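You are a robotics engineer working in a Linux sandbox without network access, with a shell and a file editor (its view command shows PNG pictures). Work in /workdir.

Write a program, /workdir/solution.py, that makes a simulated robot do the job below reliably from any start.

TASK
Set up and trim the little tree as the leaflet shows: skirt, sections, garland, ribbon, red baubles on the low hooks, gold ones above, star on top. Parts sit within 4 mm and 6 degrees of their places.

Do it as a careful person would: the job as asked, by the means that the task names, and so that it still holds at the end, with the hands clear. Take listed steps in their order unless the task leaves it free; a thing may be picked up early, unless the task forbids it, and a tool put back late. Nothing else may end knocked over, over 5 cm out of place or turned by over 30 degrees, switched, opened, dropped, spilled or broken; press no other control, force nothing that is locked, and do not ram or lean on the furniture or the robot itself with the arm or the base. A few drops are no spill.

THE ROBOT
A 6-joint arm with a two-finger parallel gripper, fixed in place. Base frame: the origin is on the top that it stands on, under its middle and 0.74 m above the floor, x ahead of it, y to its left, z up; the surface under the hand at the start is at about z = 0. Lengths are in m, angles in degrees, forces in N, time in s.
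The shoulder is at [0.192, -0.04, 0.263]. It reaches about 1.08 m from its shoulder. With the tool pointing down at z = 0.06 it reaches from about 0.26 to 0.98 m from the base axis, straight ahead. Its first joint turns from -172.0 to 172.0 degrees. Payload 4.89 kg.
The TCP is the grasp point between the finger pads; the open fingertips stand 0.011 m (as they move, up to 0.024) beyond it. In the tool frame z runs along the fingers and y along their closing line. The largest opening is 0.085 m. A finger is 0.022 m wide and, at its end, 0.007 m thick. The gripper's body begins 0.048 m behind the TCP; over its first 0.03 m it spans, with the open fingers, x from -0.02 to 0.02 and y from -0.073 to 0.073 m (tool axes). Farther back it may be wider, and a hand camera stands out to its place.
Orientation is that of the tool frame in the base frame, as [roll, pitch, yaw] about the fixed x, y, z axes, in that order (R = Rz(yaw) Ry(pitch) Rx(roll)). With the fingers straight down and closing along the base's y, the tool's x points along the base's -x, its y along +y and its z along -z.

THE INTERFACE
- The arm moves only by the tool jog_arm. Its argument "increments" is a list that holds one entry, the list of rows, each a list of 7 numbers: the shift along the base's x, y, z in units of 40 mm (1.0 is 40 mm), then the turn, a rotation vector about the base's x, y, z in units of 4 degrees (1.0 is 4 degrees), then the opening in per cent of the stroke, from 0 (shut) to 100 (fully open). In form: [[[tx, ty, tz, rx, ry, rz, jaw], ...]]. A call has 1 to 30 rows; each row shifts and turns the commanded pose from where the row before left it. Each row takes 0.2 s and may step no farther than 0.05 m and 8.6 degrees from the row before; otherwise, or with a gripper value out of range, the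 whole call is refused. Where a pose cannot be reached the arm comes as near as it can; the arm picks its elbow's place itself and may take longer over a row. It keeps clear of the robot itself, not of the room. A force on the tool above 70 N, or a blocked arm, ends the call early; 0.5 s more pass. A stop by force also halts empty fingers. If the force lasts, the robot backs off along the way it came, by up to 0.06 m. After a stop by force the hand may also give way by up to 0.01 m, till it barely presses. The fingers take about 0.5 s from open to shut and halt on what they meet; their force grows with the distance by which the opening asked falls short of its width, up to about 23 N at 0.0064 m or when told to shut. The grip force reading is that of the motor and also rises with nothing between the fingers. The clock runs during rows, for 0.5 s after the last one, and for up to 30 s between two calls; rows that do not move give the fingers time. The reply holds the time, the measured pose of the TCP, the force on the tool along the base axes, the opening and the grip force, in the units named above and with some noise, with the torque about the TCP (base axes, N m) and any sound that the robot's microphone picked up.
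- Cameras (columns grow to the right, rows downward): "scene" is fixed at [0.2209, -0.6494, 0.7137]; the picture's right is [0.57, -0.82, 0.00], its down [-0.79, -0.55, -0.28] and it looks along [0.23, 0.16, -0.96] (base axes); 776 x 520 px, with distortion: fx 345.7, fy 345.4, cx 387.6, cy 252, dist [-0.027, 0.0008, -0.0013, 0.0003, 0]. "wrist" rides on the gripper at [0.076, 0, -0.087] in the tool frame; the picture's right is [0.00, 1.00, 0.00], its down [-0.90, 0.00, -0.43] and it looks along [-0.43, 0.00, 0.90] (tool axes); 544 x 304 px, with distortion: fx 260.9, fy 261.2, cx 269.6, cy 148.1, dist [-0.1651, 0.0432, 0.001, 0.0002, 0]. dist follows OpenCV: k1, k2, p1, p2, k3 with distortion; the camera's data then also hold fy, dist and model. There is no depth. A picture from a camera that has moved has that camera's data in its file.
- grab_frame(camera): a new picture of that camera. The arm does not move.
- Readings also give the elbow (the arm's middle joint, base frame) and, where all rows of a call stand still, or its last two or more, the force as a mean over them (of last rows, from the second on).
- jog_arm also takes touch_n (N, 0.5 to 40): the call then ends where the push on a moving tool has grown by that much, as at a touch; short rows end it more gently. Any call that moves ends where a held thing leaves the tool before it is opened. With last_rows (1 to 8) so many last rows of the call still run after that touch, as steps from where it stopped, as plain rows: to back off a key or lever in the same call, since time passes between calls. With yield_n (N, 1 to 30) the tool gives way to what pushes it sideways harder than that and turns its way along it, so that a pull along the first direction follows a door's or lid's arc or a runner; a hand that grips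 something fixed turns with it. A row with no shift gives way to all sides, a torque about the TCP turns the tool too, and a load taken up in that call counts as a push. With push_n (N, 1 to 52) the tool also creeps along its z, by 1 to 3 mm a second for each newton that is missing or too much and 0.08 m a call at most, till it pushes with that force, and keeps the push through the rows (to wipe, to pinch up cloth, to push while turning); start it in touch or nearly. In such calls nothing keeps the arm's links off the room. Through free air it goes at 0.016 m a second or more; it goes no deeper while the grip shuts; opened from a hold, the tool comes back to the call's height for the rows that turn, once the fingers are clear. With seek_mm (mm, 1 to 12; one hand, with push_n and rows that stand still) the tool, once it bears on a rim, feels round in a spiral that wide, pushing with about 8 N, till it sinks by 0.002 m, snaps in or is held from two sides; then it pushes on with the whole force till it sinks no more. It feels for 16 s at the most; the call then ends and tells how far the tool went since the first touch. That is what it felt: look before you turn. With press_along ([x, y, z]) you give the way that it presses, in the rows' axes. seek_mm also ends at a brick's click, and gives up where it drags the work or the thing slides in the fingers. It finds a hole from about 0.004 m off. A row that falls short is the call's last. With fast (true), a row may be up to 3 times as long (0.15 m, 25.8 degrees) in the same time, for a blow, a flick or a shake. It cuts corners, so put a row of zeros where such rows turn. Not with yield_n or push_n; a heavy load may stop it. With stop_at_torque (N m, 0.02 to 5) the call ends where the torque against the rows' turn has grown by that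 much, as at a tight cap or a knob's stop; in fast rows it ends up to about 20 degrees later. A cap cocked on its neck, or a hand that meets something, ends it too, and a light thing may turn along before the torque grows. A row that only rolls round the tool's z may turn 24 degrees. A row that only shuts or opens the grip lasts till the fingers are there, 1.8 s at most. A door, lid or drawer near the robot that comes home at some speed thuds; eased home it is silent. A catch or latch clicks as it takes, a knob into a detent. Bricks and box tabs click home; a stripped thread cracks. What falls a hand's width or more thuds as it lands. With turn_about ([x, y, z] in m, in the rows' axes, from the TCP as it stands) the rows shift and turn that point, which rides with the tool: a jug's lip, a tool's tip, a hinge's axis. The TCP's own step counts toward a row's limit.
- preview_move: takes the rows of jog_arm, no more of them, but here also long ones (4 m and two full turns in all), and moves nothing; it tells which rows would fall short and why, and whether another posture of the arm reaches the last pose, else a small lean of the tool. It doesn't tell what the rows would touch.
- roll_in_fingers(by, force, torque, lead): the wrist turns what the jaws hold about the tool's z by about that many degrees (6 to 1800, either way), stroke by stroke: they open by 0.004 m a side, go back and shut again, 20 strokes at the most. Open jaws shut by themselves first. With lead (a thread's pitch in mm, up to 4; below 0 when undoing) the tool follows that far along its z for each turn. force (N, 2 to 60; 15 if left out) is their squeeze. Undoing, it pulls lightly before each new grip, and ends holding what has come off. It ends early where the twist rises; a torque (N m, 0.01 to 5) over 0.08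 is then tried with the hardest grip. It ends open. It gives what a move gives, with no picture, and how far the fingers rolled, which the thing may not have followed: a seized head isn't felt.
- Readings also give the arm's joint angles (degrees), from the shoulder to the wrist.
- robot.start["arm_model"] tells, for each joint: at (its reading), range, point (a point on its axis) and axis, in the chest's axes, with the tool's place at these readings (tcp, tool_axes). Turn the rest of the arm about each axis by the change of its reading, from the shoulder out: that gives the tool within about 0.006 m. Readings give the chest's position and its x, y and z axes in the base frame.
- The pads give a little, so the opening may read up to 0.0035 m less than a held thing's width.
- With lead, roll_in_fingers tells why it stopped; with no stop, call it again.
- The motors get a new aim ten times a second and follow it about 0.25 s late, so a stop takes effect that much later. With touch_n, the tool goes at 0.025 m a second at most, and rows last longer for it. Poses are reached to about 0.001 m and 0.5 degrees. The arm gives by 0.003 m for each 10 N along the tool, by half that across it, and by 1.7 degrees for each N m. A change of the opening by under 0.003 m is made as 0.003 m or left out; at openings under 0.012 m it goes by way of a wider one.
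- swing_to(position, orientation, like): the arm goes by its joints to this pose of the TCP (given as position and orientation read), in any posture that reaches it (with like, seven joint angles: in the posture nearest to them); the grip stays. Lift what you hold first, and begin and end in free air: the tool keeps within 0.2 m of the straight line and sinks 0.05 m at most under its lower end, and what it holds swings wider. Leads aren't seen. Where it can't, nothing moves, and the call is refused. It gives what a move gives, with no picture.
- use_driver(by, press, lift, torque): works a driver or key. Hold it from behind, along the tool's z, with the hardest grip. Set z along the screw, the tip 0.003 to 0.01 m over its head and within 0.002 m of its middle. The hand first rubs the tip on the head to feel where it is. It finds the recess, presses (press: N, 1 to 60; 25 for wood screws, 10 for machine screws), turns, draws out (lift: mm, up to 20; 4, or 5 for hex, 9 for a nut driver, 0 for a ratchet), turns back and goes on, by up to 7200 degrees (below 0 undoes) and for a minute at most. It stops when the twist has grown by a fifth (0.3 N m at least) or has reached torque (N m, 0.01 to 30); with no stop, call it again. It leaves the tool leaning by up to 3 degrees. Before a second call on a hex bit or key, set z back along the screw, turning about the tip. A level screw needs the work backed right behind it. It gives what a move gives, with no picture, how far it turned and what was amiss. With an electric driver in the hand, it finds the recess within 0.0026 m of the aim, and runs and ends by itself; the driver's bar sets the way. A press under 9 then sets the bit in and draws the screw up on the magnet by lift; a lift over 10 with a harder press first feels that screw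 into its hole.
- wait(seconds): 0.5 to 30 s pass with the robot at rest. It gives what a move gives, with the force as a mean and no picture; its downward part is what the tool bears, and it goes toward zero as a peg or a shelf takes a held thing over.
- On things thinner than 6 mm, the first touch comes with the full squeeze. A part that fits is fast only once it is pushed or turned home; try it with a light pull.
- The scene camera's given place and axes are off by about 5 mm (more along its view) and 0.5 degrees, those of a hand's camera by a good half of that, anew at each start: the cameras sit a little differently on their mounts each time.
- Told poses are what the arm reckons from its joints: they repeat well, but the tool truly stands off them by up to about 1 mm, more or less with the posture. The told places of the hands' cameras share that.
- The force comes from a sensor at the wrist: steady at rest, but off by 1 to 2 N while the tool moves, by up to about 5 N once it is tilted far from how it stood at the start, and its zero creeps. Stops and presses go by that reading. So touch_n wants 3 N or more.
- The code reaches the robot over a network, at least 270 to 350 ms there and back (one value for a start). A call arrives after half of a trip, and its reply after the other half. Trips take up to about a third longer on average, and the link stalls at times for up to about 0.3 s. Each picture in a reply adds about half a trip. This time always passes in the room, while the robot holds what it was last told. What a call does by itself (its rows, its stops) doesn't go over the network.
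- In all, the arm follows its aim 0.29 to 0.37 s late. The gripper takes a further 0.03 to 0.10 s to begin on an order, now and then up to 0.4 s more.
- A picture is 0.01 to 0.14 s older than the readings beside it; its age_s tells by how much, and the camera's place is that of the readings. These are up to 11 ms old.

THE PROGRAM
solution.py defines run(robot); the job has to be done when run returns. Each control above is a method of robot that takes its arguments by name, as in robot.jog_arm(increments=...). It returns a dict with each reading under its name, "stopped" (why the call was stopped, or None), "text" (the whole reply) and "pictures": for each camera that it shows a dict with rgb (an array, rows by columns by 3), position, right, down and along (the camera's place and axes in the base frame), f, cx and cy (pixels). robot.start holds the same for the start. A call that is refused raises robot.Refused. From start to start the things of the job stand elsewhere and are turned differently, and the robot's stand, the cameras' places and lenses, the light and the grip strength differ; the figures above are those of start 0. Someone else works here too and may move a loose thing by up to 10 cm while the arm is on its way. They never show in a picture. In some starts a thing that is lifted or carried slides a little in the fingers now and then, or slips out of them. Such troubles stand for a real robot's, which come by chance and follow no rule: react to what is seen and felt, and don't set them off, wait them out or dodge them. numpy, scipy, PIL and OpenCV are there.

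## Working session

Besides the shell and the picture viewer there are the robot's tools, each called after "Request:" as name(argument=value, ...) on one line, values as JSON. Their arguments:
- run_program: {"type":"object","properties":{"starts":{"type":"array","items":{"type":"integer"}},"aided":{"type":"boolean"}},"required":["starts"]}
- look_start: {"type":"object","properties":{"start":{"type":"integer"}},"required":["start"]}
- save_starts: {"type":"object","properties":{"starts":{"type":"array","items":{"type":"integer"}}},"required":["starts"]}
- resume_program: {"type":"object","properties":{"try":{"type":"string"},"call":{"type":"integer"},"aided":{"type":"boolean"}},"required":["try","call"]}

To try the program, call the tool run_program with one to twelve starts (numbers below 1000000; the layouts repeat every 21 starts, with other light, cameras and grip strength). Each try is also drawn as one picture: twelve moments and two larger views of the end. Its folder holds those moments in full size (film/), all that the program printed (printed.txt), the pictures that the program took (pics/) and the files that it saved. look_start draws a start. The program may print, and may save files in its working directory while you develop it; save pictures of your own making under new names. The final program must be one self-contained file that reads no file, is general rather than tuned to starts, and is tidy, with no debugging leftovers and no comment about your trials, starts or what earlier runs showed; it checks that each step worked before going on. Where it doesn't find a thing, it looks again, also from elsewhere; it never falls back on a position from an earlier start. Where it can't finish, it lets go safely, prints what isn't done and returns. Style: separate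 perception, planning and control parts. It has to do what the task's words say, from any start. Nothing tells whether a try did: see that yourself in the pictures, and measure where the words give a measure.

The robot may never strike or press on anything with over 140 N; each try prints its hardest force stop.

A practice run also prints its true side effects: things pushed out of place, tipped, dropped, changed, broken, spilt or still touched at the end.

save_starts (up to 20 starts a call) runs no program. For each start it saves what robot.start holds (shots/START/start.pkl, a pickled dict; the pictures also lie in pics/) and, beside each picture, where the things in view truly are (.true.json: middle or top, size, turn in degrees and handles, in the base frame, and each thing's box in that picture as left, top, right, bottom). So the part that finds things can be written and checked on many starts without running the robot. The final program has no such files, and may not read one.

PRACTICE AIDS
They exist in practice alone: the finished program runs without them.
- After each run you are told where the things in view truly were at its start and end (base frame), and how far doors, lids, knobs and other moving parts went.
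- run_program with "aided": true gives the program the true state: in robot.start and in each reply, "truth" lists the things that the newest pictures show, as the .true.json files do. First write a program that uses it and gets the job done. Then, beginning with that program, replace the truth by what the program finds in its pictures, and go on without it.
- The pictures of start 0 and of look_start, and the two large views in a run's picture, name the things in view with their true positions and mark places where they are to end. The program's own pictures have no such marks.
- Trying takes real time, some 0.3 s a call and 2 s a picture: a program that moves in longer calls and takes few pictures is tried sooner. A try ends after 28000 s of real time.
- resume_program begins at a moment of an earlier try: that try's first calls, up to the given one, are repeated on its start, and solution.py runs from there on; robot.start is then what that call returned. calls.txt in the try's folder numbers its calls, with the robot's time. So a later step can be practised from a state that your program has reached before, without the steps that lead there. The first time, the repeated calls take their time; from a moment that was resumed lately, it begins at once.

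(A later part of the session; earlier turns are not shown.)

```bash
cd /workdir && cat src/22_outlines.py src/24_find.py
```

```text
def hook_outline(shape):
    notch = np.array([shape.hook, 0, HOOK_NOTCH_Z])
    ends = notch + [-0.012, 0, 0.0042], np.array([shape.hook + HOOK_TIP_OUT, 0, HOOK_TIP_Z])
    return line(ends[0], notch, 5, GOLD, radius=0.0013, wire=True) + line(notch, ends[1], 7, GOLD, radius=0.0013, wire=True)


def loop_outline():
    loop = circle(LOOP_RADIUS, 0.0, 32, GOLD, radius=0.0008, wire=True).moved(Frame(LOOP_Z * UP, turn([90, 0, 0])))
    return loop[loop.points[:, 2] > 0.035]


def whole_star(facet):
    """The outline of one of the star's facets, repeated on both faces of its five points."""
    return around(facet + facet.moved(turned(turn([180, 0, 0]))), 5).moved(STAR_FACE)


def star_outline():
    """Five points with a ridge on either face, on a sleeve."""
    tip, corner, bulge = STAR_FACET
    facet = line(tip, corner, 4, GOLD, inward=-tip, blunt=0.45) + line(tip, bulge, 4, GOLD, inward=-tip, blunt=0.85)
    sleeve = both_sides(line(0.002 * UP, 0.021 * UP, 5, GOLD, radius=0.009)) + circle(0.009, 0.0, 16, GOLD, (-1, 1), blunt=0.707)
    return whole_star(facet) + sleeve


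def inside_star(points):
    x, y, z = np.moveaxis(STAR_FACE.inverse()(points), -1, 0)
    folded = np.hypot(x, y)[..., None] * heading(np.abs(wrap(np.degrees(np.arctan2(y, x)), 72))) + np.abs(z)[..., None] * UP
    sleeve = np.interp(points[..., 2], (0, SLEEVE_LENGTH, 0.036), (SLEEVE_RADIUS, SLEEVE_RADIUS, 0.004), 0, 0)
    return (folded @ np.linalg.solve(STAR_FACET, np.ones(3)) < 0.97) | (np.linalg.norm(points[..., :2], axis=-1) < 0.97 * sleeve)


def close_star_outline(eye):
    """The star as seen from close by, from this point in its frame: also the folds, which may be light on either side."""
    tip, corner, bulge = STAR_FACET
    facet = line(tip, corner, 4, LIGHT) + line(tip, bulge, 5, LIGHT) + line(corner, bulge, 2, LIGHT) + line(corner, -bulge, 1, LIGHT)
    folds = whole_star(facet) + circle(SLEEVE_RADIUS, 0.0, 24, LIGHT) + circle(SLEEVE_RADIUS, SLEEVE_LENGTH, 24, LIGHT)
    outline = both_sides(folds) + star_outline()
    rays = outline.points[:, None] + unit(eye - outline.points)[:, None] * np.arange(0.001, 0.06, 0.001)[:, None]
    return outline[~inside_star(rays).any(1) | (outline.radius > 0)]


def tray_sides():
    """The tray's four sides, each with its upper and lower edge."""
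    corners = TRAY_HALF * np.array([(1, 1, 1), (-1, 1, 1), (-1, -1, 1), (1, -1, 1), (1, 1, 1)])
    sides = [line(a + level * UP, b + level * UP, int(np.linalg.norm(b - a) / 0.014), GOLD,
                  inward=-unit((a + b) * [1, 1, 0]) - np.sign(level) * UP, blunt=0.707)
             for a, b in zip(corners, corners[1:]) for level in (-TRAY_HALF[2], TRAY_HALF[2])]
    return reduce(Outline.__add__, sides)


@cache
def outline_of(kind):
    """The outline by which a thing is measured."""
    if kind == "stand":
        return circle(0.0518, 0.005, 60, DARK, (-1, 0))
    if kind == "skirt":
        return (circle(0.064, 0.0115, 60, DARK, (-1, -0.3), blunt=0.2) + circle(0.0852, 0.003, 40, RED, (-1, 0.4), blunt=0.2)
                + circle(0.0115, 0.044, 20, DARK, (-1, 0)))
    if kind == "garland":
        return both_sides(circle(0.064, 0.005, 47, RED, radius=0.0043))
    if kind == "ribbon":
        return (circle(0.0507, 0.0003, 50, GOLD, (-0.37, 0.93), radius=0.0009)
                + circle(0.0441, 0.0174, 50, GOLD, (0.37, -0.93), radius=0.0009))
    if kind == "small":
        tip = np.array([0.0537, 0, 0.0095])
        return around(edge([tip], heading(np.array([55.0, 90, 125])), DARK, 0.0061)
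                      + both_sides(line(tip, tip - [0.002, 0, 0], 2, DARK, radius=0.0044)), 13)
    if kind == "tipped":
        rod = both_sides(line(0.069 * UP, 0.098 * UP, 10, DARK, radius=0.0047)) + circle(0.0047, 0.099, 12, DARK, (-1, -1), blunt=0.707)
        return rod + around(line([0.026, 0, 0.05], [0.055, 0, 0.017], 5, DARK, inward=-heading(0.0), blunt=0.95), 20)
    if kind in SECTIONS:
        return around(hook_outline(KINDS[kind]), 4)
    if kind in BAUBLES:
        return ball_outline(kind) + loop_outline()
    return star_outline()


def ball_outline(kind, count=40):
    return ball(BALL_RADIUS * UP, 0.97 * BALL_RADIUS, count, RED if kind == "red" else GOLD)


def trimmed_outline(section, baubles):
    """A section's hooks, with the balls of these baubles under them."""
    balls = [bulk_of(part.kind).moved(section.frame.inverse() @ hung_frame(section, part.hook)) for part in baubles]
    return reduce(Outline.__add__, balls, outline_of(section.kind))


def tray_outline(baubles):
    """The tray with these baubles in their pockets and the other pockets empty."""
    empty = circle(0.0096, 0.0096 - POCKETS[0][2], 16, DARK, (-1, 0))
    return reduce(Outline.__add__, [empty.moved(Frame(pocket)) for pocket in free_pockets(baubles)]
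                  + [bulk_of(part.kind).moved(part.seat) for part in baubles], tray_sides())


@cache
def bulk_of(kind):
    """A rougher outline by which a thing is sought."""
    if kind in SECTIONS:
        return circle({"large": 0.098, "middle": 0.074, "small": 0.047}[kind], 0.012, 37, DARK, (-1, 0))
    if kind == "garland":
        return circle(0.064, 0.005, 31, RED, radius=0.005, wire=True)
    if kind == "ribbon":
        return circle(0.048, 0.009, 31, GOLD, radius=0.006, wire=True)
    if kind in BAUBLES:
        return ball_outline(kind, 16)
    return (tray_sides() if kind == "tray" else outline_of(kind))[::2]


@dataclass(frozen=True)
class Fix:
    """Where a thing was measured, and how well."""
    frame: Frame
    hits: float            # points of its outline found in their places
    sought: float          # points in view

    @property
    def share(self):
        return self.hits / max(self.sought, 1)

    @property
    def merit(self):
        """Like the share, but a fix that rests on few points counts for less."""
        return self.hits / (self.sought + 20)


def best_of(fixes):
    return max(fixes, key=lambda fix: fix.merit, default=None)


def doubts(x, y, z, about_x, about_y, about_z):
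    """How far a placement may be off: shifts in millimetres and turns in degrees."""
    return np.maximum([x / 1000, y / 1000, z / 1000, about_x, about_y, about_z], 1e-6)


def likeness(views, outline, p, R, slack):
    """For many placements, how like the outline the pictures are there (1 at most)."""
    total, seen = np.zeros(len(p)), np.zeros(len(p))
    for view in views:
        pixels = view.pixels(view.eye.inverse()(p))
        near = np.flatnonzero(np.all(np.abs(pixels / view.rgb.shape[1::-1] - 0.5) < 0.75, 1))
        for chunk in np.array_split(near, 1 + len(near) // 2000):
            score, count = view.scores(outline, p[chunk], R[chunk], slack)
            total[chunk] += score
            seen[chunk] += count
    return total / (seen + 0.25 * len(outline.points))


def measure(views, outline, guess, doubt, pivot=None, draws=400):
    """Fits an outline near a guess that may be off by doubt, along and about the axes of the pivot."""
    pivot = pivot or guess
    local = pivot.inverse() @ guess
    trials = np.random.default_rng(0).normal(size=(draws, 6))
    turns = turn(trials[:, 3:] * doubt[3:])
    merit = likeness(views, outline, pivot(trials[:, :3] * doubt[:3] + turns @ local.p), pivot.R @ turns @ local.R, 0.001)
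    merit -= 0.004 * np.sum(trials ** 2, 1)
    fixes = []
    for start in [np.zeros(6), *trials[np.argsort(-merit)[:3]] * doubt]:
        x, counts = adjust([(view, outline) for view in views],
                           lambda x: [view.eye.inverse() @ pivot @ nudge(x) @ local for view in views], doubt, 4, start)
        hits, sought = counts.sum(0)
        fixes.append((hits - 0.5 * np.sum((x / doubt) ** 2), Fix(pivot @ nudge(x) @ local, hits, sought)))
    return max(fixes, key=lambda item: item[0])[1]


def table_grid(centre, radius, step):
    """Points at the height of the centre."""
    axis = np.arange(-radius, radius + step / 2, step)
    offsets = np.stack(np.meshgrid(axis, axis, 0.0), -1).reshape(-1, 3)
    points = centre + offsets[np.linalg.norm(offsets, axis=1) <= radius]
    return points[np.all((points[:, :2] > WORK_LOW) & (points[:, :2] < WORK_HIGH), 1)]


def placements(points, frames):
    """Each of the frames set at each of the points."""
    p, R = stacked(frames)
    return (points[None] + p[:, None]).reshape(-1, 3), np.repeat(R, len(points), 0)


def peaks(views, outline, p, R, slack, count):
    """Those of many placements, apart from each other, at which the pictures are most like an outline."""
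    merit, found = likeness(views, outline, p, R, slack), []
    while len(found) < count and merit.max(initial=0) > 0.15:
        k = merit.argmax()
        found.append(Frame(p[k], R[k]))
        merit[(np.linalg.norm(p - p[k], axis=1) < 4 * slack) & (np.sum(R * R[k], (1, 2)) > 2.5)] = 0
    return found


def best_turn(views, outline, frame, angles, radius):
    """The turn about its own axis, and the shift across it, at which a thing looks most like the pictures."""
    p, R = placements(table_grid(np.zeros(3), radius, 0.0025), [turned(spin(angle)) for angle in angles])
    return (peaks(views, outline, frame(p), frame.R @ R, 0.001, 1) + [frame])[0]


def find_tray(views, outline, centre, radius):
    fixes, poses = [], [turned(spin(yaw)) for yaw in range(0, 180, 10)]
    for frame in peaks(views, bulk_of("tray"), *placements(table_grid(centre, radius, 0.012), poses), 0.012, 3):
        frame = measure(views, bulk_of("tray"), frame, doubts(4, 4, 0, 0, 0, 5), draws=100).frame
        fixes.append(measure(views, outline, best_turn(views, outline, frame, (0, 180), 0.005), doubts(2, 2, 0, 0, 0, 2), draws=100))
    return best_of(fixes)


def close_in(views, kind, frame, loose):
    """Measures a round part that has been roughly found. If loose, its height and tilt are in doubt too."""
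    outline, period = outline_of(kind), KINDS[kind].period
    frame = measure(views, bulk_of(kind), frame, doubts(4, 4, 5 * loose, 5 * loose, 5 * loose, 0), draws=100 + 300 * loose).frame
    if period:
        frame = best_turn(views, outline, frame, np.arange(0, period, 1.5), 0.0125)
    return measure(views, outline, frame, doubts(2, 2, 3 * loose, 3 * loose, 3 * loose, 2 * bool(period)), draws=100 + 300 * loose)


def find_level(views, kind, points):
    """The best match for a round part that stands level on one of these points."""
    frames = peaks(views, bulk_of(kind), *placements(points, [turned(np.eye(3))]), 0.006, 4)
    return best_of([close_in(views, kind, frame, False) for frame in frames])


def find_propped(views, kind, points, relief):
    """The best match for a round part that lies on other things, tilted so that its middle is as low as it can be."""
    body, middle = part_spheres(kind), KINDS[kind].middle * UP
    tilts = turn([np.zeros(3)] + [tilt * heading(way) for tilt in (4, 9, 15, 22, 29, 36) for way in range(0, 360, 20)])
    heights = []
    for R in tilts:
        offsets = (body[:, :3] - middle) @ R.T
        heights.append((relief(points[:, None] + offsets) + body[:, 3] - offsets[:, 2]).max(1))
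    R = tilts[np.argmin(heights, 0)]
    p = points + np.min(heights, 0)[:, None] * UP - R @ middle
    return best_of([close_in(views, kind, frame, True) for frame in peaks(views, bulk_of(kind), p, R, 0.007, 4)])


def find_tipped(views, points):
    """The best match for the small section lying on its side."""
    outline, poses = outline_of("tipped"), [turned(spin(yaw)) @ SMALL_TIPPED for yaw in range(0, 360, 8)]
    frames = [frame for blot in peaks(views, bulk_of("small"), *placements(points, [turned(np.eye(3))]), 0.012, 4)
              for frame in peaks(views, outline, *placements(table_grid(blot.p, 0.05, 0.005), poses), 0.003, 2)]
    return best_of([measure(views, outline, frame, doubts(3, 3, 1, 1, 1, 4), Frame(frame(0.07 * UP))) for frame in frames])


def coloured_points(views, cue, points, lowest, relief):
    """Those points above the given ones, from lowest to just over the relief, that show a colour wherever they are in view."""
    points = (points + np.arange(lowest, 0.26, 0.007)[:, None, None] * UP).reshape(-1, 3)
    points = points[points[:, 2] < relief(points) + lowest + 0.012]
    values = np.array([view.sample(cue, view.pixels(view.eye.inverse()(points))) for view in views])
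    return points[np.any(values > 0.08, 0) & (np.sum(values < 0.03, 0) <= np.sum(values > 0.08, 0))]


def find_star(views, points, relief):
    """The best match for the star, lying or standing."""
    outline, centre = outline_of("star"), STAR_FACE.p
    frames, fixes = [], []
    for rest, turns, count in ((STAR_LYING, 360, 8), (upright(np.zeros(3)), 180, 3)):
        poses = [turned(spin(yaw)) @ rest.shifted(-rest(centre)) for yaw in range(0, turns, 12)]
        spots = coloured_points(views, GOLD, points, rest(centre)[2], relief)
        frames += peaks(views, bulk_of("star"), *placements(spots, poses), 0.003, count)
    for frame in frames:
        for doubt in (doubts(3, 3, 3, 10, 10, 6), doubts(1, 1, 1.5, 4, 4, 2)):
            fix = measure(views, outline, frame, doubt, Frame(frame(centre)))
            frame = fix.frame
        fixes.append(fix)
    return best_of(fixes)


def find_ball(views, kind, points, relief):
    """The best match for a bauble's ball, whichever way its loop points."""
    outline = ball_outline(kind)
    points = coloured_points(views, outline.cue[0], points, BALL_RADIUS, relief)
    frames = peaks(views, bulk_of(kind), *placements(points, [Frame(-BALL_RADIUS * UP)]), 0.004, 5)
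    return best_of([measure(views, outline, frame, doubts(3, 3, 4, 0, 0, 0), draws=150) for frame in frames])


def find_loop(views, centre):
    """How the bauble whose ball is at this point is turned."""
    axes = all_round(3000)
    axes = axes[centre[2] + 0.04 * axes[:, 2] > -0.003]
    across = unit(np.cross(axes, UP))
    R = np.concatenate([np.stack([across, np.cross(axes, across), axes], -1) @ spin(angle) for angle in range(0, 180, 12)])
    frames = peaks(views, loop_outline(), centre - BALL_RADIUS * R[:, :, 2], R, 0.001, 6)
    return best_of([measure(views, loop_outline(), f, doubts(0.5, 0.5, 0.5, 3, 3, 8), Frame(centre, f.R)) for f in frames])


def support(views, outline, frame):
    """How well the pictures bear out an outline in a given place."""
    _, counts = adjust([(view, outline) for view in views], lambda _: [view.eye.inverse() @ frame for view in views], np.ones(0), 1.5)
    return Fix(frame, *counts.sum(0))


def fit_held(view, kind, held, wider):
    """Fits a part in the hand near where it sat. It can slide and turn only as the pads allow."""
    part, closing, outline = view.hand @ held, view.hand.R[:, 1], outline_of(kind)
    across = unit(np.cross(closing, part.R[:, 2]))
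    pivot = Frame(view.hand([0, 0, fingertip(view.gap) - 0.005]), np.column_stack([across, closing, np.cross(across, closing)]))
    if kind in BAUBLES:
        pivot, doubt = Frame(part(BALL_RADIUS * UP), pivot.R), doubts(1.4, 0.4, 1.4, 4, 4, 3)
    elif kind == "star":
        outline, doubt = close_star_outline(part.inverse()(view.eye.p)), doubts(1, 0.5, 1.5, 0.7, 4, 2 * wider)
    else:
        doubt = doubts(1.5, 0.7, 1.5, 2, 5, 2) if kind in RINGS else doubts(1.5, 0.5, 1.5, 0.7, 3, 3)
    fix = measure([view], outline, part, doubt * [wider, 1, wider, 1, wider, 1], pivot, int(400 * wider ** 2))
    return replace(fix, frame=view.hand.inverse() @ fix.frame)


def measure_held(view, kind, held):
    """Where a part sits in the hand, given where it sat. A large slide or swing counts only if it fits clearly better."""
    near, far = (fit_held(view, kind, held, wider) for wider in (1.0, 3.0))
    if kind == "star":
        near, far = (fit_held(view, kind, fix.frame, 0.7) for fix in (near, far))
        return far if far.merit > max(1.17 * near.merit, 0.13) else near
    return far if far.hits > 2 * near.hits + 2 else near


def measure_hanging(view, kind, hung):
    """How a bauble hangs on its hook. It can lean to either side of the wire and hardly any other way."""
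    return measure([view], outline_of(kind), hung, doubts(3, 1.2, 1, 1, 3, 3), hung.raised(BALL_RADIUS))


def measure_lean(view, kind, hung):
    """How far a hanging bauble leans to the side, seen from outside the tree; 0 if its loop cannot be made out."""
    outline = ball_outline(kind) if kind == "red" else ball(BALL_RADIUS * UP, BALL_RADIUS, 40, LIGHT)
    frame = measure([view], outline, hung, doubts(3, 2, 2, 0, 0, 0)).frame
    fix = measure([view], loop_outline(), frame, doubts(0, 1.5, 1.5, 2, 5, 4), frame.raised(BALL_RADIUS))
    return float(np.degrees(np.arcsin((hung.inverse() @ fix.frame).R[0, 2]))) * (fix.share > 0.15)


def measure_section(views, outline, frame):
    """A section on the tree, where it is free to turn. A large turn counts only if it fits clearly better."""
    near = measure(views, outline, frame, doubts(1.5, 1.5, 0.7, 0, 0, 1.5))
    far = measure(views, outline, frame, doubts(1.5, 1.5, 0.7, 0, 0, 20), draws=3000)
    return far if far.hits > 1.3 * near.hits + 1 else near
```

```bash
cd /workdir && cat src/26_leaflet.py src/28_scene.py
```

```text
def matched_points(first, second):
    """Points in space of the marks that two pictures both show."""
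    sift, rays = cv2.SIFT_create(contrastThreshold=0.02), []
    features = [sift.detectAndCompute(view.data["rgb"][..., 1].copy(), np.isfinite(view.cues[0]).astype(np.uint8))
                for view in (first, second)]
    if min(len(spots) for spots, _ in features) < 2:
        return np.zeros((0, 3))
    pairs = [best for best, other in cv2.BFMatcher().knnMatch(features[0][1], features[1][1], k=2)
             if best.distance < 0.8 * other.distance]
    for view, (spots, _), which in zip((first, second), features, ("queryIdx", "trainIdx")):
        rays.append(view.rays(np.array([spots[getattr(pair, which)].pt for pair in pairs]).reshape(-1, 2)))
    base, normal = second.eye.p - first.eye.p, np.cross(*rays)
    squares = np.sum(normal ** 2, 1) + 1e-12
    along = np.sum(np.cross(base, rays[1]) * normal, 1) / squares
    sound = (np.abs(normal @ base) < 0.002 * np.sqrt(squares)) & (along > 0.1) & (squares > 0.01)
    return (first.eye.p + along[:, None] * rays[0])[sound]


def find_leaflet(views):
    """The middle of the leaflet's lower edge, with x the way that it faces; None if its print is not seen."""
    points = np.vstack([matched_points(a, b) for a, b in zip(views, views[1:])])
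    points = points[(points[:, 2] > 0.012) & (points[:, 2] < LEAFLET_HEIGHT)]
    best = []
    for yaw in np.arange(-180, 180, 1.0):
        feet = points @ heading(yaw) + points[:, 2] * np.tan(np.radians(LEAFLET_LEAN))
        together = np.abs(feet[:, None] - feet) < 0.004
        if len(feet) and together.sum(1).max() > len(best):
            best, facing = np.flatnonzero(together[together.sum(1).argmax()]), yaw
            foot = feet[best].mean()
    if len(best) < 25:
        return None
    ends = np.sort(points[best] @ heading(facing + 90))[[1, -2]]
    if np.ptp(ends) < 0.75 * LEAFLET_WIDTH:
        return None
    return upright(foot * heading(facing) + ends.mean() * heading(facing + 90), facing)


LEAST_SHARE = {"stand": 0.45, "skirt": 0.4, "large": 0.15, "middle": 0.15, "small": 0.16, "garland": 0.35,
               "ribbon": 0.2, "tray": 0.25, "red": 0.25, "gold": 0.25, "star": 0.1,
               "tree": 0.26, "loop": 0.25, "fallen ball": 0.58, "fallen star": 0.33, "distant ball": 0.48, "distant star": 0.2}
LEAST_HITS = {"loop": 9, "fallen ball": 30, "distant ball": 14}
EVERYWHERE = np.append(WORK_LOW + WORK_HIGH, 0) / 2, np.linalg.norm(WORK_HIGH - WORK_LOW) / 2      # centre and radius


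def convincing(fix, what):
    return fix is not None and fix.hits > LEAST_HITS.get(what, 4) and fix.share > LEAST_SHARE[what]


def calibrate(sightings):
    """Fits the camera's seat on its mount to round parts, each given with views from several sides.

    Moves the parts to where they were measured, and returns the least share of any view of the first one.
    """
    pairs = [(view, k, part) for k, (part, views) in enumerate(sightings) for view in views]

    def frames(x):
        shifts = x[6:].reshape(-1, 2) @ np.eye(2, 3)
        return [part.frame.shifted(shift) for (part, _), shift in zip(sightings, shifts)]

    doubt = np.append(doubts(3, 3, 3, 0.5, 0.5, 0.5), [0.004] * 2 * len(sightings))
    x, counts = adjust([(view, outline_of(part.kind)) for view, _, part in pairs],
                       lambda x: [(view.told @ nudge(x[:6])).inverse() @ frames(x)[k] for view, k, _ in pairs], doubt, 6)
    pairs[0][0].camera.mount = nudge(x[:6])
    for (part, _), frame in zip(sightings, frames(x)):
        part.frame = frame
    return min(hits / max(sought, 1) for hits, sought in counts[:len(sightings[0][1])])


class Scene:
    """Where the things of the job are, as far as the pictures have shown."""

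    def __init__(self):
        self.parts = {kind: Part(kind + " section" * (kind in SECTIONS), kind)
                      for kind in ("skirt", "stand") + SECTIONS + RINGS}
        for k, pocket in enumerate(POCKETS):
            kind = BAUBLES[k // 4]
            self.parts[f"{kind} {k % 4 + 1}"] = Part(f"{kind} bauble {k % 4 + 1}", kind, seat=Frame(pocket))
        self.parts["star"] = Part("star", "star", seat=Frame(TRAY_STAR))
        self.tray = self.leaflet = None
        self.places = []       # where parts have stood, and so there is table top

    def of_kind(self, *kinds):
        return [part for part in self.parts.values() if part.kind in kinds]

    def others(self, part):
        return [other for other in self.parts.values() if other is not part and other.frame is not None]

    @property
    def in_pockets(self):
        return [part for part in self.of_kind(*BAUBLES) if part.seat is not None]

    def hung_on(self, section):
        return [part for part in self.of_kind(*BAUBLES) if part.hook is not None and TIER[part.kind] == section.kind]

    def let_fall(self, part, point):
        """Takes a part to have fallen from this point on to whatever is below."""
        body = part_spheres(part.kind)
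        height = np.max(Relief(self.others(part), self.tray)(point + body[:, :3]) + body[:, 3] - body[:, 2])
        part.frame, part.astray = upright([*point[:2], np.clip(height, 0, max(point[2], 0))]), True

    def accept(self, part, fix, what=None):
        """Takes a fix for the place of a part if it is convincing, and tells whether it was."""
        if convincing(fix, what or part.kind):
            part.frame, part.astray = fix.frame, False
            return True
        return False

    def vacant(self, part, points):
        """Those points of the table on which no other thing keeps a part from standing."""
        for other in self.others(part):
            if other.frame.p[2] < 0.05 and other.kind != "stand":
                points = points[np.linalg.norm((points - other.frame.p)[:, :2], axis=1) > 0.8 * other.shape.radius + 0.5 * part.shape.radius]
        return points

    def spot_level(self, part, views, centre, radius):
        """Seeks a round part that stands on the table. Tells whether it was found."""
        points = self.vacant(part, table_grid(centre * [1, 1, 0], radius, 0.006))
        unmoved = part.frame and close_in(views, part.kind, part.frame, False)
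        return self.accept(part, best_of(filter(None, [unmoved, find_level(views, part.kind, points)])))

    def spot_kit(self, views):
        """Seeks the loose parts, which stand on the table, and the tray. Tells whether all of them are known now."""
        for part in self.parts.values():
            if not part.fitted and part.kind not in TRINKETS:
                self.spot_level(part, views, *(EVERYWHERE if part.frame is None else (part.frame.p, 0.03)))
        self.spot_tray(views, *EVERYWHERE)
        return all(part.frame is not None for part in self.parts.values())

    def masked(self, part, views):
        """These views with the baubles other than this part blanked out."""
        return [view.without(other for other in self.others(part) if other.kind in BAUBLES) for view in views]

    def find_fallen(self, part, views, centre, radius, ruled_out=()):
        """The best match for a part that may lie in any way, also on other things. Of a bauble only the ball is sought."""
        points = table_grid(centre * [1, 1, 0], radius, 0.004 if part.kind in TRINKETS else 0.006)
        for place in ruled_out:
            points = points[np.linalg.norm((points - place)[:, :2], axis=1) > 0.025]
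        relief = Relief(self.others(part), self.tray)
        if part.kind in TRINKETS:
            points[:, 2] = Relief([other for other in self.others(part) if other.frame.p[2] < 0.003], self.tray)(points)
            return find_star(views, points, relief) if part.kind == "star" else find_ball(views, part.kind, points, relief)
        level = find_level(views, part.kind, self.vacant(part, points))
        fixes = [find_propped(views, part.kind, points, relief)] if radius < 0.3 else []
        if level:
            fixes += [replace(level, hits=1.2 * level.hits), close_in(views, part.kind, level.frame, True)]
        if level and part.kind == "ribbon":
            fixes.append(close_in(views, part.kind, level.frame @ RIBBON_INVERTED, False))
        return best_of(filter(None, fixes))

    def spot_fallen(self, part, views):
        """Seeks a part that may lie in any way, in close views. If it lies off their middle, it stays astray."""
        before, views = part.middle, self.masked(part, views)
        what = {"red": "fallen ball", "gold": "fallen ball", "star": "fallen star"}.get(part.kind)
        if not self.accept(part, self.find_fallen(part, views, before, 0.13), what):
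            return False
        aside = np.linalg.norm(part.middle - before) > 0.02
        part.astray = aside or part.kind in BAUBLES
        return aside or not part.astray or self.accept(part, find_loop(views, part.middle), "loop")

    def glimpse(self, part, views, centre, radius, ruled_out):
        """Seeks a lost part, or the tray that it is in, from afar. Tells whether something like it was seen."""
        if part.seat is not None:
            return self.spot_tray(views, centre, radius)
        what = {"red": "distant ball", "gold": "distant ball", "star": "distant star"}.get(part.kind)
        seen = self.accept(part, self.find_fallen(part, self.masked(part, views), centre, radius, ruled_out), what)
        part.astray = True
        return seen

    def spot_tray(self, views, centre, radius):
        """Seeks the tray, which tells where the parts in it are. Tells whether it was found."""
        outline = tray_outline(self.in_pockets)
        fix = self.tray and measure(views, outline, self.tray, doubts(3, 3, 0, 0, 0, 2))
        if not convincing(fix, "tray"):
            fix = find_tray(views, outline, centre * [1, 1, 0], radius)
        if convincing(fix, "tray"):
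            self.tray = fix.frame
            for part in self.parts.values():
                if part.seat is not None:
                    part.frame = self.tray @ part.seat
        return convincing(fix, "tray")

    def spot_tree(self, views):
        """Seeks the tree by its foot. If it has clearly been moved, notes it and tells so."""
        foot, what = (self.parts["skirt"], "tree") if self.parts["skirt"].fitted else (self.parts["stand"], "stand")
        near = close_in(views, foot.kind, foot.frame, False)
        far = find_level(views, foot.kind, table_grid(foot.frame.p, 0.13, 0.006))
        fix = far if far and far.hits > 1.5 * near.hits else near
        shift = (fix.frame.p - foot.frame.p) * [1, 1, 0]
        if not convincing(fix, what) or np.linalg.norm(shift) < 0.004:
            return False
        for part in self.parts.values():
            if part.fitted:
                part.frame = part.frame.shifted(shift)
        return True

    def refine(self, part, views):
        """Measures a resting part where it is taken to be. Tells whether it is there."""
        pivot, turning = Frame(part.middle, part.frame.R), 2 * bool(part.shape.period)
        if part.kind in BAUBLES:
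            doubt = doubts(1, 1, 0.7, 3, 3, 4) if part.astray else doubts(1, 1, 0.7, 0.7, 0.7, 1.5)
        elif part.seat is not None:
            doubt = doubts(0.7, 0.7, 0, 0, 0, 2)
        elif part.frame.on_table:
            doubt = doubts(2, 2, 0, 0, 0, turning)
        else:
            doubt = doubts(1.5, 1.5, 1.5, 2, 2, turning)
        return self.accept(part, measure(views, outline_of(part.kind), part.frame, doubt, pivot))

    def confirm(self, part, *views):
        """Measures a part that should be in its place on the tree. Tells whether it is there."""
        if part.kind in BAUBLES:
            return self.accept(part, measure_hanging(*views, part.kind, part.frame))
        if part.shape.hook:
            return self.accept(part, measure_section(views, trimmed_outline(part, self.hung_on(part)), part.frame))
        doubt = doubts(4, 4, 1, 2, 2, 0) if part.kind in RINGS else doubts(1.5, 1.5, 1, 0, 0, 3 * bool(part.shape.period))
        return self.accept(part, measure(views, outline_of(part.kind), part.frame, doubt))
```

```bash
cd /workdir && cat src/30_plan.py
```

```text
# ======================================================================================
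# Planning
# ======================================================================================

FROM_ABOVE = -20.0         # the hand's lean at which the camera looks straight down
APPROACH = 0.045           # how far the hand goes straight before a grip


def solve_arm(p, R):
    """Joint angles and link points for many hand poses; NaN where a pose is out of reach."""
    z = R[:, :, 2]
    wrist = p - TOOL_LENGTH * z
    w = wrist - SHOULDER
    with np.errstate(invalid="ignore"):
        q1 = np.arctan2(w[:, 1], w[:, 0]) - np.arcsin(WRIST_OFFSET / np.hypot(w[:, 0], w[:, 1]))
        out, side = heading(np.degrees(q1)), heading(np.degrees(q1) + 90)
        q5 = np.arccos(np.sum(z * side, 1))
        slope = np.arctan2(np.sum(z * out, 1), z[:, 2]) % (2 * np.pi) - np.pi / 2
        link = np.sin(slope)[:, None] * out + np.cos(slope)[:, None] * UP
        reach, rise = np.sum((w - WRIST_LINK * link) * out, 1), (w - WRIST_LINK * link)[:, 2]
        q3 = np.arccos((reach ** 2 + rise ** 2 - UPPER_ARM ** 2 - FOREARM ** 2) / (2 * UPPER_ARM * FOREARM))
    q2 = np.arctan2(reach, rise) - np.arctan2(FOREARM * np.sin(q3), UPPER_ARM + FOREARM * np.cos(q3))
    q6 = np.arctan2(np.sum(np.cross(-link, R[:, :, 0]) * z, 1), np.sum(-link * R[:, :, 0], 1))
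    angles = np.degrees(np.stack([q1, q2, q3, q2 + q3 - slope + np.pi / 2, q5, q6], 1))
    elbow = SHOULDER + UPPER_ARM * (np.sin(q2)[:, None] * out + np.cos(q2)[:, None] * UP)
    return angles, (wrist, link, side, elbow)


def arm_spheres(wrist, link, side, elbow):
    """Spheres (poses, spheres, 4) round the wrist links, and round the forearm and upper arm."""
    def chain(a, b, r0, r1, n):
        t = np.linspace(0, 1, n)[None, :, None]
        return np.concatenate([a[:, None] * (1 - t) + b[:, None] * t,
                               np.broadcast_to(r0 + (r1 - r0) * t, (len(a), n, 1))], 2)
    knee = wrist - WRIST_LINK * link
    near = [chain(wrist, knee - 0.02 * link, 0.044, 0.044, 4), chain(knee, knee - 0.15 * side, 0.044, 0.044, 5)]
    far = [chain(knee - 0.127 * side, elbow, 0.042, 0.052, 11),
           chain(elbow + 0.14 * side, SHOULDER + 0.14 * side, 0.074, 0.078, 9)]
    return np.concatenate(near, 1), np.concatenate(far, 1)


def mast_room(p, wrist, link, side, elbow):
    """How much further the arm keeps from the mast on its stand than the robot demands."""
    knee = wrist - WRIST_LINK * link
    end = knee - 0.127 * side
    guards = [(p, 0.16)] + [(knee - along * side, 0.076) for along in (0.0, 0.075, 0.15)]
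    guards += [(end + share * (elbow - end), keep) for share, keep in ((1 / 6, 0.105), (1 / 2, 0.076), (5 / 6, 0.091))]
    return np.min([np.linalg.norm(point[:, :2] - MAST, axis=1) - keep for point, keep in guards], 0)


def hand_spheres(gap):
    """Spheres in the tool frame that cover the fingers, the gripper's body and the camera."""
    g, tip = gap / 2, fingertip(gap)
    fingers, body = [], []
    for s in (-1, 1):
        for x in (-1, 1):
            fingers += [(0.0078 * x, s * (g + 0.0035), tip - 0.003 - 0.009 * k, 0.0036) for k in range(4)]
            fingers += [(0.004 * x, s * (g + 0.008), tip - back, 0.0047) for back in (0.012, 0.022, 0.032)]
            fingers += [(0.011 * x, s * (g + 0.008), tip - 0.046, 0.0085),
                        (0.005 * x, s * (g + 0.024), tip - 0.048, 0.008)]
        joint, driver = np.array([g + 0.024, tip - 0.048]), np.array([0.061, -0.072 - 0.25 * g])
        for t, x, radius in ((0.2, -0.005, 0.009), (0.2, 0.005, 0.009), (0.4, 0, 0.012), (0.7, 0, 0.012), (1.0, 0, 0.012)):
            y, z = joint + t * (driver - joint)
            body.append((x, s * y, z, radius))
        body += [(0, s * 0.018, -0.07, 0.022), (0, s * 0.018, -0.09, 0.025),
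                 (-0.042, s * 0.008, -0.094, 0.016), (-0.042, s * 0.008, -0.11, 0.016)]
    body += [(0, 0, -z, 0.04) for z in np.arange(0.13, 0.28, 0.028)]
    body += [(0.082, 0, -0.099, 0.021), (0.055, 0, -0.115, 0.014)]
    return np.array(fingers + body)


def load_spheres(kind, held):
    """Spheres in the tool frame that cover a part in the hand."""
    return placed_spheres(part_spheres(kind), *stacked([held]))[0]


class Obstacles:
    """Distances, up to FAR, from spheres to the table, the robot's stand, the leaflet, the tray and the parts."""
    FAR = 0.05

    def __init__(self, parts, tray=None, leaflet=None, ground=0.0):
        self.ground = ground
        self.boxes = [PLATE]
        if tray is not None:
            self.boxes.append((tray.raised(TRAY_HALF[2]), TRAY_HALF))
        if leaflet is not None:
            sheet = leaflet @ Frame(np.zeros(3), turn([0, -LEAFLET_LEAN, 0])) @ upright([-0.02, 0, LEAFLET_HEIGHT / 2])
            self.boxes.append((sheet, np.array([0.025, LEAFLET_WIDTH / 2 + 0.015, LEAFLET_HEIGHT / 2 + 0.003])))
        self.parts = [part for part in parts if part.frame is not None]

    def clearance(self, spheres):
        """Least distance for each pose, given spheres as (poses, spheres, 4)."""
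        rooms = [np.minimum((spheres[..., 2] - spheres[..., 3]).min(1), self.FAR)]
        rooms += [box_clearance(*box, spheres) for box in self.boxes] + [part_clearance(part, spheres) for part in self.parts]
        return np.minimum.reduce(rooms)


def box_clearance(frame, half, spheres):
    """Least distance from a box for each pose, given spheres as (poses, spheres, 4)."""
    d = np.abs((spheres[..., :3].reshape(-1, 3) - frame.p) @ frame.R) - half
    outside = np.maximum(d, 0)
    distances = np.sqrt(np.einsum("ij,ij->i", outside, outside)) + np.minimum(d.max(1), 0)
    return (distances.reshape(spheres.shape[:2]) - spheres[..., 3]).min(1)


def part_clearance(part, spheres):
    """Least distance from one part for each pose, given spheres as (poses, spheres, 4)."""
    strokes, extras = np.array(part.shape.outline), np.array(part_extras(part.kind)).reshape(-1, 4)
    size = max(np.hypot(strokes[:, 0:4:2], strokes[:, 1:4:2]).max(), np.linalg.norm(extras[:, :3], axis=1).max(initial=0))
    offsets = spheres[..., :3] - part.frame.p
    near = np.einsum("nki,nki->nk", offsets, offsets) < (size + spheres[..., 3] + Obstacles.FAR) ** 2
    local = offsets[near] @ part.frame.R
    r, z = np.hypot(local[:, 0], local[:, 1]), local[:, 2]
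    best = (pair_distances(local, extras[:, :3]) - extras[:, 3]).min(1, initial=1.0)
    for r0, z0, r1, z1, thick in strokes:
        dr, dz = r1 - r0, z1 - z0
        t = np.clip(((r - r0) * dr + (z - z0) * dz) / (dr * dr + dz * dz + 1e-12), 0, 1)
        best = np.minimum(best, np.hypot(r - r0 - t * dr, z - z0 - t * dz) - thick)
    distances = np.full(near.shape, Obstacles.FAR)
    distances[near] = best - spheres[..., 3][near]
    return distances.min(1)


def pair_distances(a, b):
    squares = np.sum(a * a, -1)[..., :, None] + np.sum(b * b, -1)[..., None, :] - 2 * a @ np.swapaxes(b, -1, -2)
    return np.sqrt(np.maximum(squares, 0))


def placed_spheres(spheres, p, R):
    centres = spheres[:, :3] @ np.swapaxes(R, 1, 2) + p[:, None]
    return np.concatenate([centres, np.broadcast_to(spheres[:, 3:], (len(p), len(spheres), 1))], 2)


def sphere_clearance(a, b):
    return (pair_distances(a[..., :3], b[..., :3]) - a[..., 3:] - b[..., None, :, 3]).min((1, 2))


def body_room(hand, near, far):
    """How much further hand and arm keep from the rest of the robot than it demands."""
    return np.minimum.reduce([sphere_clearance(hand, far) - 0.01, sphere_clearance(hand, COLUMN) - 0.012,
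                              sphere_clearance(near, COLUMN) - 0.024, box_clearance(*PLATE, hand) - 0.002,
                              box_clearance(*PLATE, np.concatenate([near, far[:, :4]], 1)) - 0.025])


def clearances(poses, gap, obstacles, load=None):
    """For each hand pose the least distance of robot and load from everything; -1 if out of reach.

    Coming close to the robot's own limits, for which it reckons with open fingers, counts as a small distance.
    """
    p, R = stacked(poses)
    angles, links = solve_arm(p, R)
    slack = np.minimum(0.003 * np.minimum(angles - JOINT_LOW, JOINT_HIGH - angles).min(1), mast_room(p, *links))
    good, result = slack > 0, np.full(len(poses), -1.0)
    if not good.any():
        return result
    near, far = arm_spheres(*(link[good] for link in links))
    hand, open_hand = (placed_spheres(np.vstack([hand_spheres(g)] + ([] if load is None else [load])), p[good], R[good]) for g in (gap, STROKE))
    slack = np.minimum(slack[good], body_room(open_hand, near, far))
    room = np.minimum.reduce([obstacles.clearance(hand), (hand[..., 2] - hand[..., 3]).min(1) - obstacles.ground,
                              obstacles.clearance(np.concatenate([near, far], 1)) - 0.01, 2 * slack - 0.003])
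    result[good] = np.where(slack > -0.004, room, -1)
    return result


def straight(a, b, step=0.01, angle=3.0):
    """Poses along the straight way from a (left out) to b."""
    spin_by = Rotation.from_matrix(b.R @ a.R.T).as_rotvec(degrees=True)
    n = int(np.ceil(max(np.linalg.norm(b.p - a.p) / step, np.linalg.norm(spin_by) / angle, 1)))
    t = np.arange(1, n + 1)[:, None] / n
    return [Frame(p, R @ a.R) for p, R in zip(a.p + t * (b.p - a.p), turn(t * spin_by))]


def polar(pose):
    """A hand pose as radius, azimuth, height, yaw from the azimuth, lean and roll."""
    yaw, lean, roll = hand_angles(pose)
    wrist = pose.p - TOOL_LENGTH * pose.R[:, 2] - SHOULDER
    forbidden = bearing(wrist) - np.degrees(np.arcsin(min(1, WRIST_OFFSET / np.hypot(*wrist[:2]))))
    azimuth = bearing(pose.p - SHOULDER)
    return np.array([np.hypot(*(pose.p - SHOULDER)[:2]), azimuth, pose.p[2],
                     (yaw - forbidden) % 360 + forbidden - azimuth, lean, roll])


def polar_way(nodes):
    steps = []
    for a, b in zip(nodes, nodes[1:]):
        d = np.abs(b - a)
        length = np.linalg.norm([d[0], np.radians(d[1]) * max(a[0], b[0]), d[2]])
        n = int(np.ceil(max(length / 0.012, (d[1] + d[3]) / 6, d[4] / 5, d[5] / 5)))
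        steps += [a + (b - a) * k / n for k in range(1, n + 1)]
    radius, azimuth, z, yaw, lean, roll = np.array(steps or nodes).T
    points = SHOULDER * [1, 1, 0] + radius[:, None] * heading(azimuth) + z[:, None] * UP
    return [Frame(p, R) for p, R in zip(points, hand_turns(azimuth + yaw, lean, roll))]


def candidate_ways(start, goal):
    """Nodes of ways from start to goal, the shortest first. They rise, swing wide, straighten the hand or sidestep."""
    a, b = polar(start), polar(goal)
    heights = [0.0] + [z for z in np.arange(0.08, 0.56, 0.04) if z > min(a[2], b[2])]
    rng = np.random.default_rng(0)

    def nodes(first, last, height, radius, straighten):
        way = np.array([a, first, first, first, last, last, last, b])
        way[2:6, 2] = np.maximum(way[2:6, 2], height)
        if radius:
            way[3:5, 0] = radius
        if straighten:
            way[3:5, 4:] = 0.0
        return way

    def sidestep(pose):
        if rng.random() < 0.5:
            return polar(pose.backed(rng.choice([0.0, 0.0, 0.03, 0.06, 0.1])))
        node = polar(pose.shifted(rng.uniform(0.02, 0.09) * heading(rng.uniform(0, 360)) + rng.uniform(0, 0.02) * UP))
        if rng.random() < 0.5:
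            node[2:5] += rng.uniform(0, 0.06), rng.uniform(-25, 25), -rng.uniform(0, 0.6) * node[4]
        return node

    def length(way):
        steps = np.diff(way, axis=0)
        return np.linalg.norm(steps[:, :3] * [1, np.radians(a[0] + b[0]) / 2, 1], axis=1).sum() + 0.001 * np.abs(steps[:, 4]).sum()

    ways = [nodes(a, b, *style) for style in product(heights, (0, 0.55), (False, True))]
    ways += [nodes(sidestep(start), sidestep(goal), rng.choice(heights), rng.choice([0, 0, 0, 0.35, 0.42, 0.55, 0.7]), k % 3 == 0)
             for k in range(400)]
    return sorted(ways, key=length)


def clear_ways(start, goal, gap, obstacles, load=None):
    """Clear ways for the hand that go over or round things where they must: the roomy ones first, by length."""
    ends = clearances([start, goal], gap, obstacles, load)
    if ends[1] <= -1:
        return

    def lack(way):
        """The share of the wanted room that the way lacks. Close to its ends it may be as near to things as they are."""
        points = np.array([pose.p for pose in way])
        needed, wanted = (np.minimum(*[max(room, -0.01) - 0.002 + gain * np.linalg.norm(points - end.p, axis=1)
                                       for room, end in zip(ends, (start, goal))]).clip(max=most)
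                          for gain, most in ((0.12, 0.0), (0.25, 0.025)))
        room = clearances(way, gap, obstacles, load)
        return np.inf if np.any(room < needed) else np.max((wanted - room) / np.maximum(wanted, 0.004))

    narrow, least = [], np.inf
    for nodes in candidate_ways(start, goal):
        way = polar_way(nodes)[:-1] + [goal]
        angles, _ = solve_arm(*stacked([start] + way))
        if not np.all(np.abs(np.diff(angles, axis=0)) < 25) or lack(way[::4]) >= least:
            continue
        short = lack(way)
        if short <= 0:
            yield way
        elif short < least:
            narrow, least = [way] + narrow, short
    yield from narrow


def withdrawing_ways(pose, gap, obstacles, load):
    """Short ways out of a narrow place, the best first: up or back, or else to a side."""
    outwards = [pose.raised(0.04), pose.backed(0.04), pose.backed(0.03).raised(0.02)]
    ways = [straight(pose, end, 0.005) for end in outwards + [pose.shifted(0.03 * direction) for direction in all_round(30)[:16]]]
    merits = [np.minimum(clearances(way, gap, obstacles, load), 0.01).mean() + 0.004 * (k < len(outwards)) for k, way in enumerate(ways)]
    return [ways[k] for k in np.argsort(merits)[::-1]]


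def viewing_poses(target, distance, yaw, lean, obstacles, loose_yaw=None):
    """Clear hand poses from which the camera sees the target above the fingers, the best first.

    They look as nearly as they can like a hand at yaw and lean. With loose_yaw only the line of sight
    counts, and the hand rather stays near that yaw.
    """
    sight = CAMERA_AT + distance * turn([0, 6, 0]) @ CAMERA_LOOKS
    poses = [hand_pose(target, yaw + a, b) for a in np.arange(-180, 180, 15) for b in lean % 10 + np.arange(-60, 51, 10)]
    poses = [pose.shifted(-pose.R @ sight) for pose in poses]
    line_of_sight, wanted = unit(sight - CAMERA_AT), hand_pose(target, yaw, lean)

    def cost(pose):
        askew = np.degrees(np.linalg.norm((pose.R - wanted.R) @ line_of_sight))
        return askew + (0.5 * abs(wrap(pose.yaw - yaw)) if loose_yaw is None else 0.04 * abs(wrap(pose.yaw - loose_yaw)))

    rooms = np.minimum(clearances(poses, 0.0, obstacles), clearances(poses, STROKE, obstacles))
    return sorted((pose for pose, room in zip(poses, rooms) if room > 0.022), key=cost)


def slanting_poses(target, distance, yaw, obstacles, blinds):
    """Clear hand poses that look down aslant at a target, the best first: near this yaw, and with no blinds in the way."""
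    poses = [pose for further in (0.0, 0.05) for pose in viewing_poses(target, distance + further, yaw, FROM_ABOVE, obstacles)]
    if not poses:
        return []
    lines = np.array([pose(CAMERA_AT) - target for pose in poses])
    rays = target + unit(lines)[:, None] * np.arange(0.03, 0.2, 0.01)[:, None]
    hidden = blinds.clearance(np.concatenate([rays, np.zeros_like(rays[..., :1])], -1)) < 0.012
    costs = 100 * hidden + np.abs(np.degrees(np.arccos(unit(lines)[:, 2])) - 40) + 600 * np.linalg.norm(lines, axis=1)
    costs += [0.05 * abs(wrap(pose.yaw - yaw)) + 0.3 * abs(hand_angles(pose)[1]) for pose in poses]
    return [poses[k] for k in np.argsort(costs)]


def checking_views(part, axis):
    """Target, distance, yaw and lean of the views in which a part on the tree can be checked."""
    if part.kind in BAUBLES:
        outward = bearing(part.frame.p - axis)
        return [(part.frame(0.05 * UP), 0.22, outward, 30)] + [(part.middle, 0.2, outward + side, 25) for side in (25, -25)]
    if part.kind == "star":
        return [(part.middle, 0.18, part.frame.yaw + side, lean) for side, lean in ((0, 10), (180, 10), (90, 30), (270, 30))]
    if part.kind == "small":
        return [(part.frame(0.03 * UP), 0.3, yaw, 30) for yaw in (180, 90, 0, -90)]
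    return [(part.frame.p, 0.2 + 1.1 * part.shape.radius, 90 * k, FROM_ABOVE + 12 * k) for k in range(4)]


def effort(a, b):
    """Roughly how far the hand has to go between two poses, in metres."""
    d = polar(b) - polar(a)
    return float(np.linalg.norm(b.p - a.p) + 0.002 * (abs(d[1] + d[3]) + abs(d[4]) + abs(d[5])))
```

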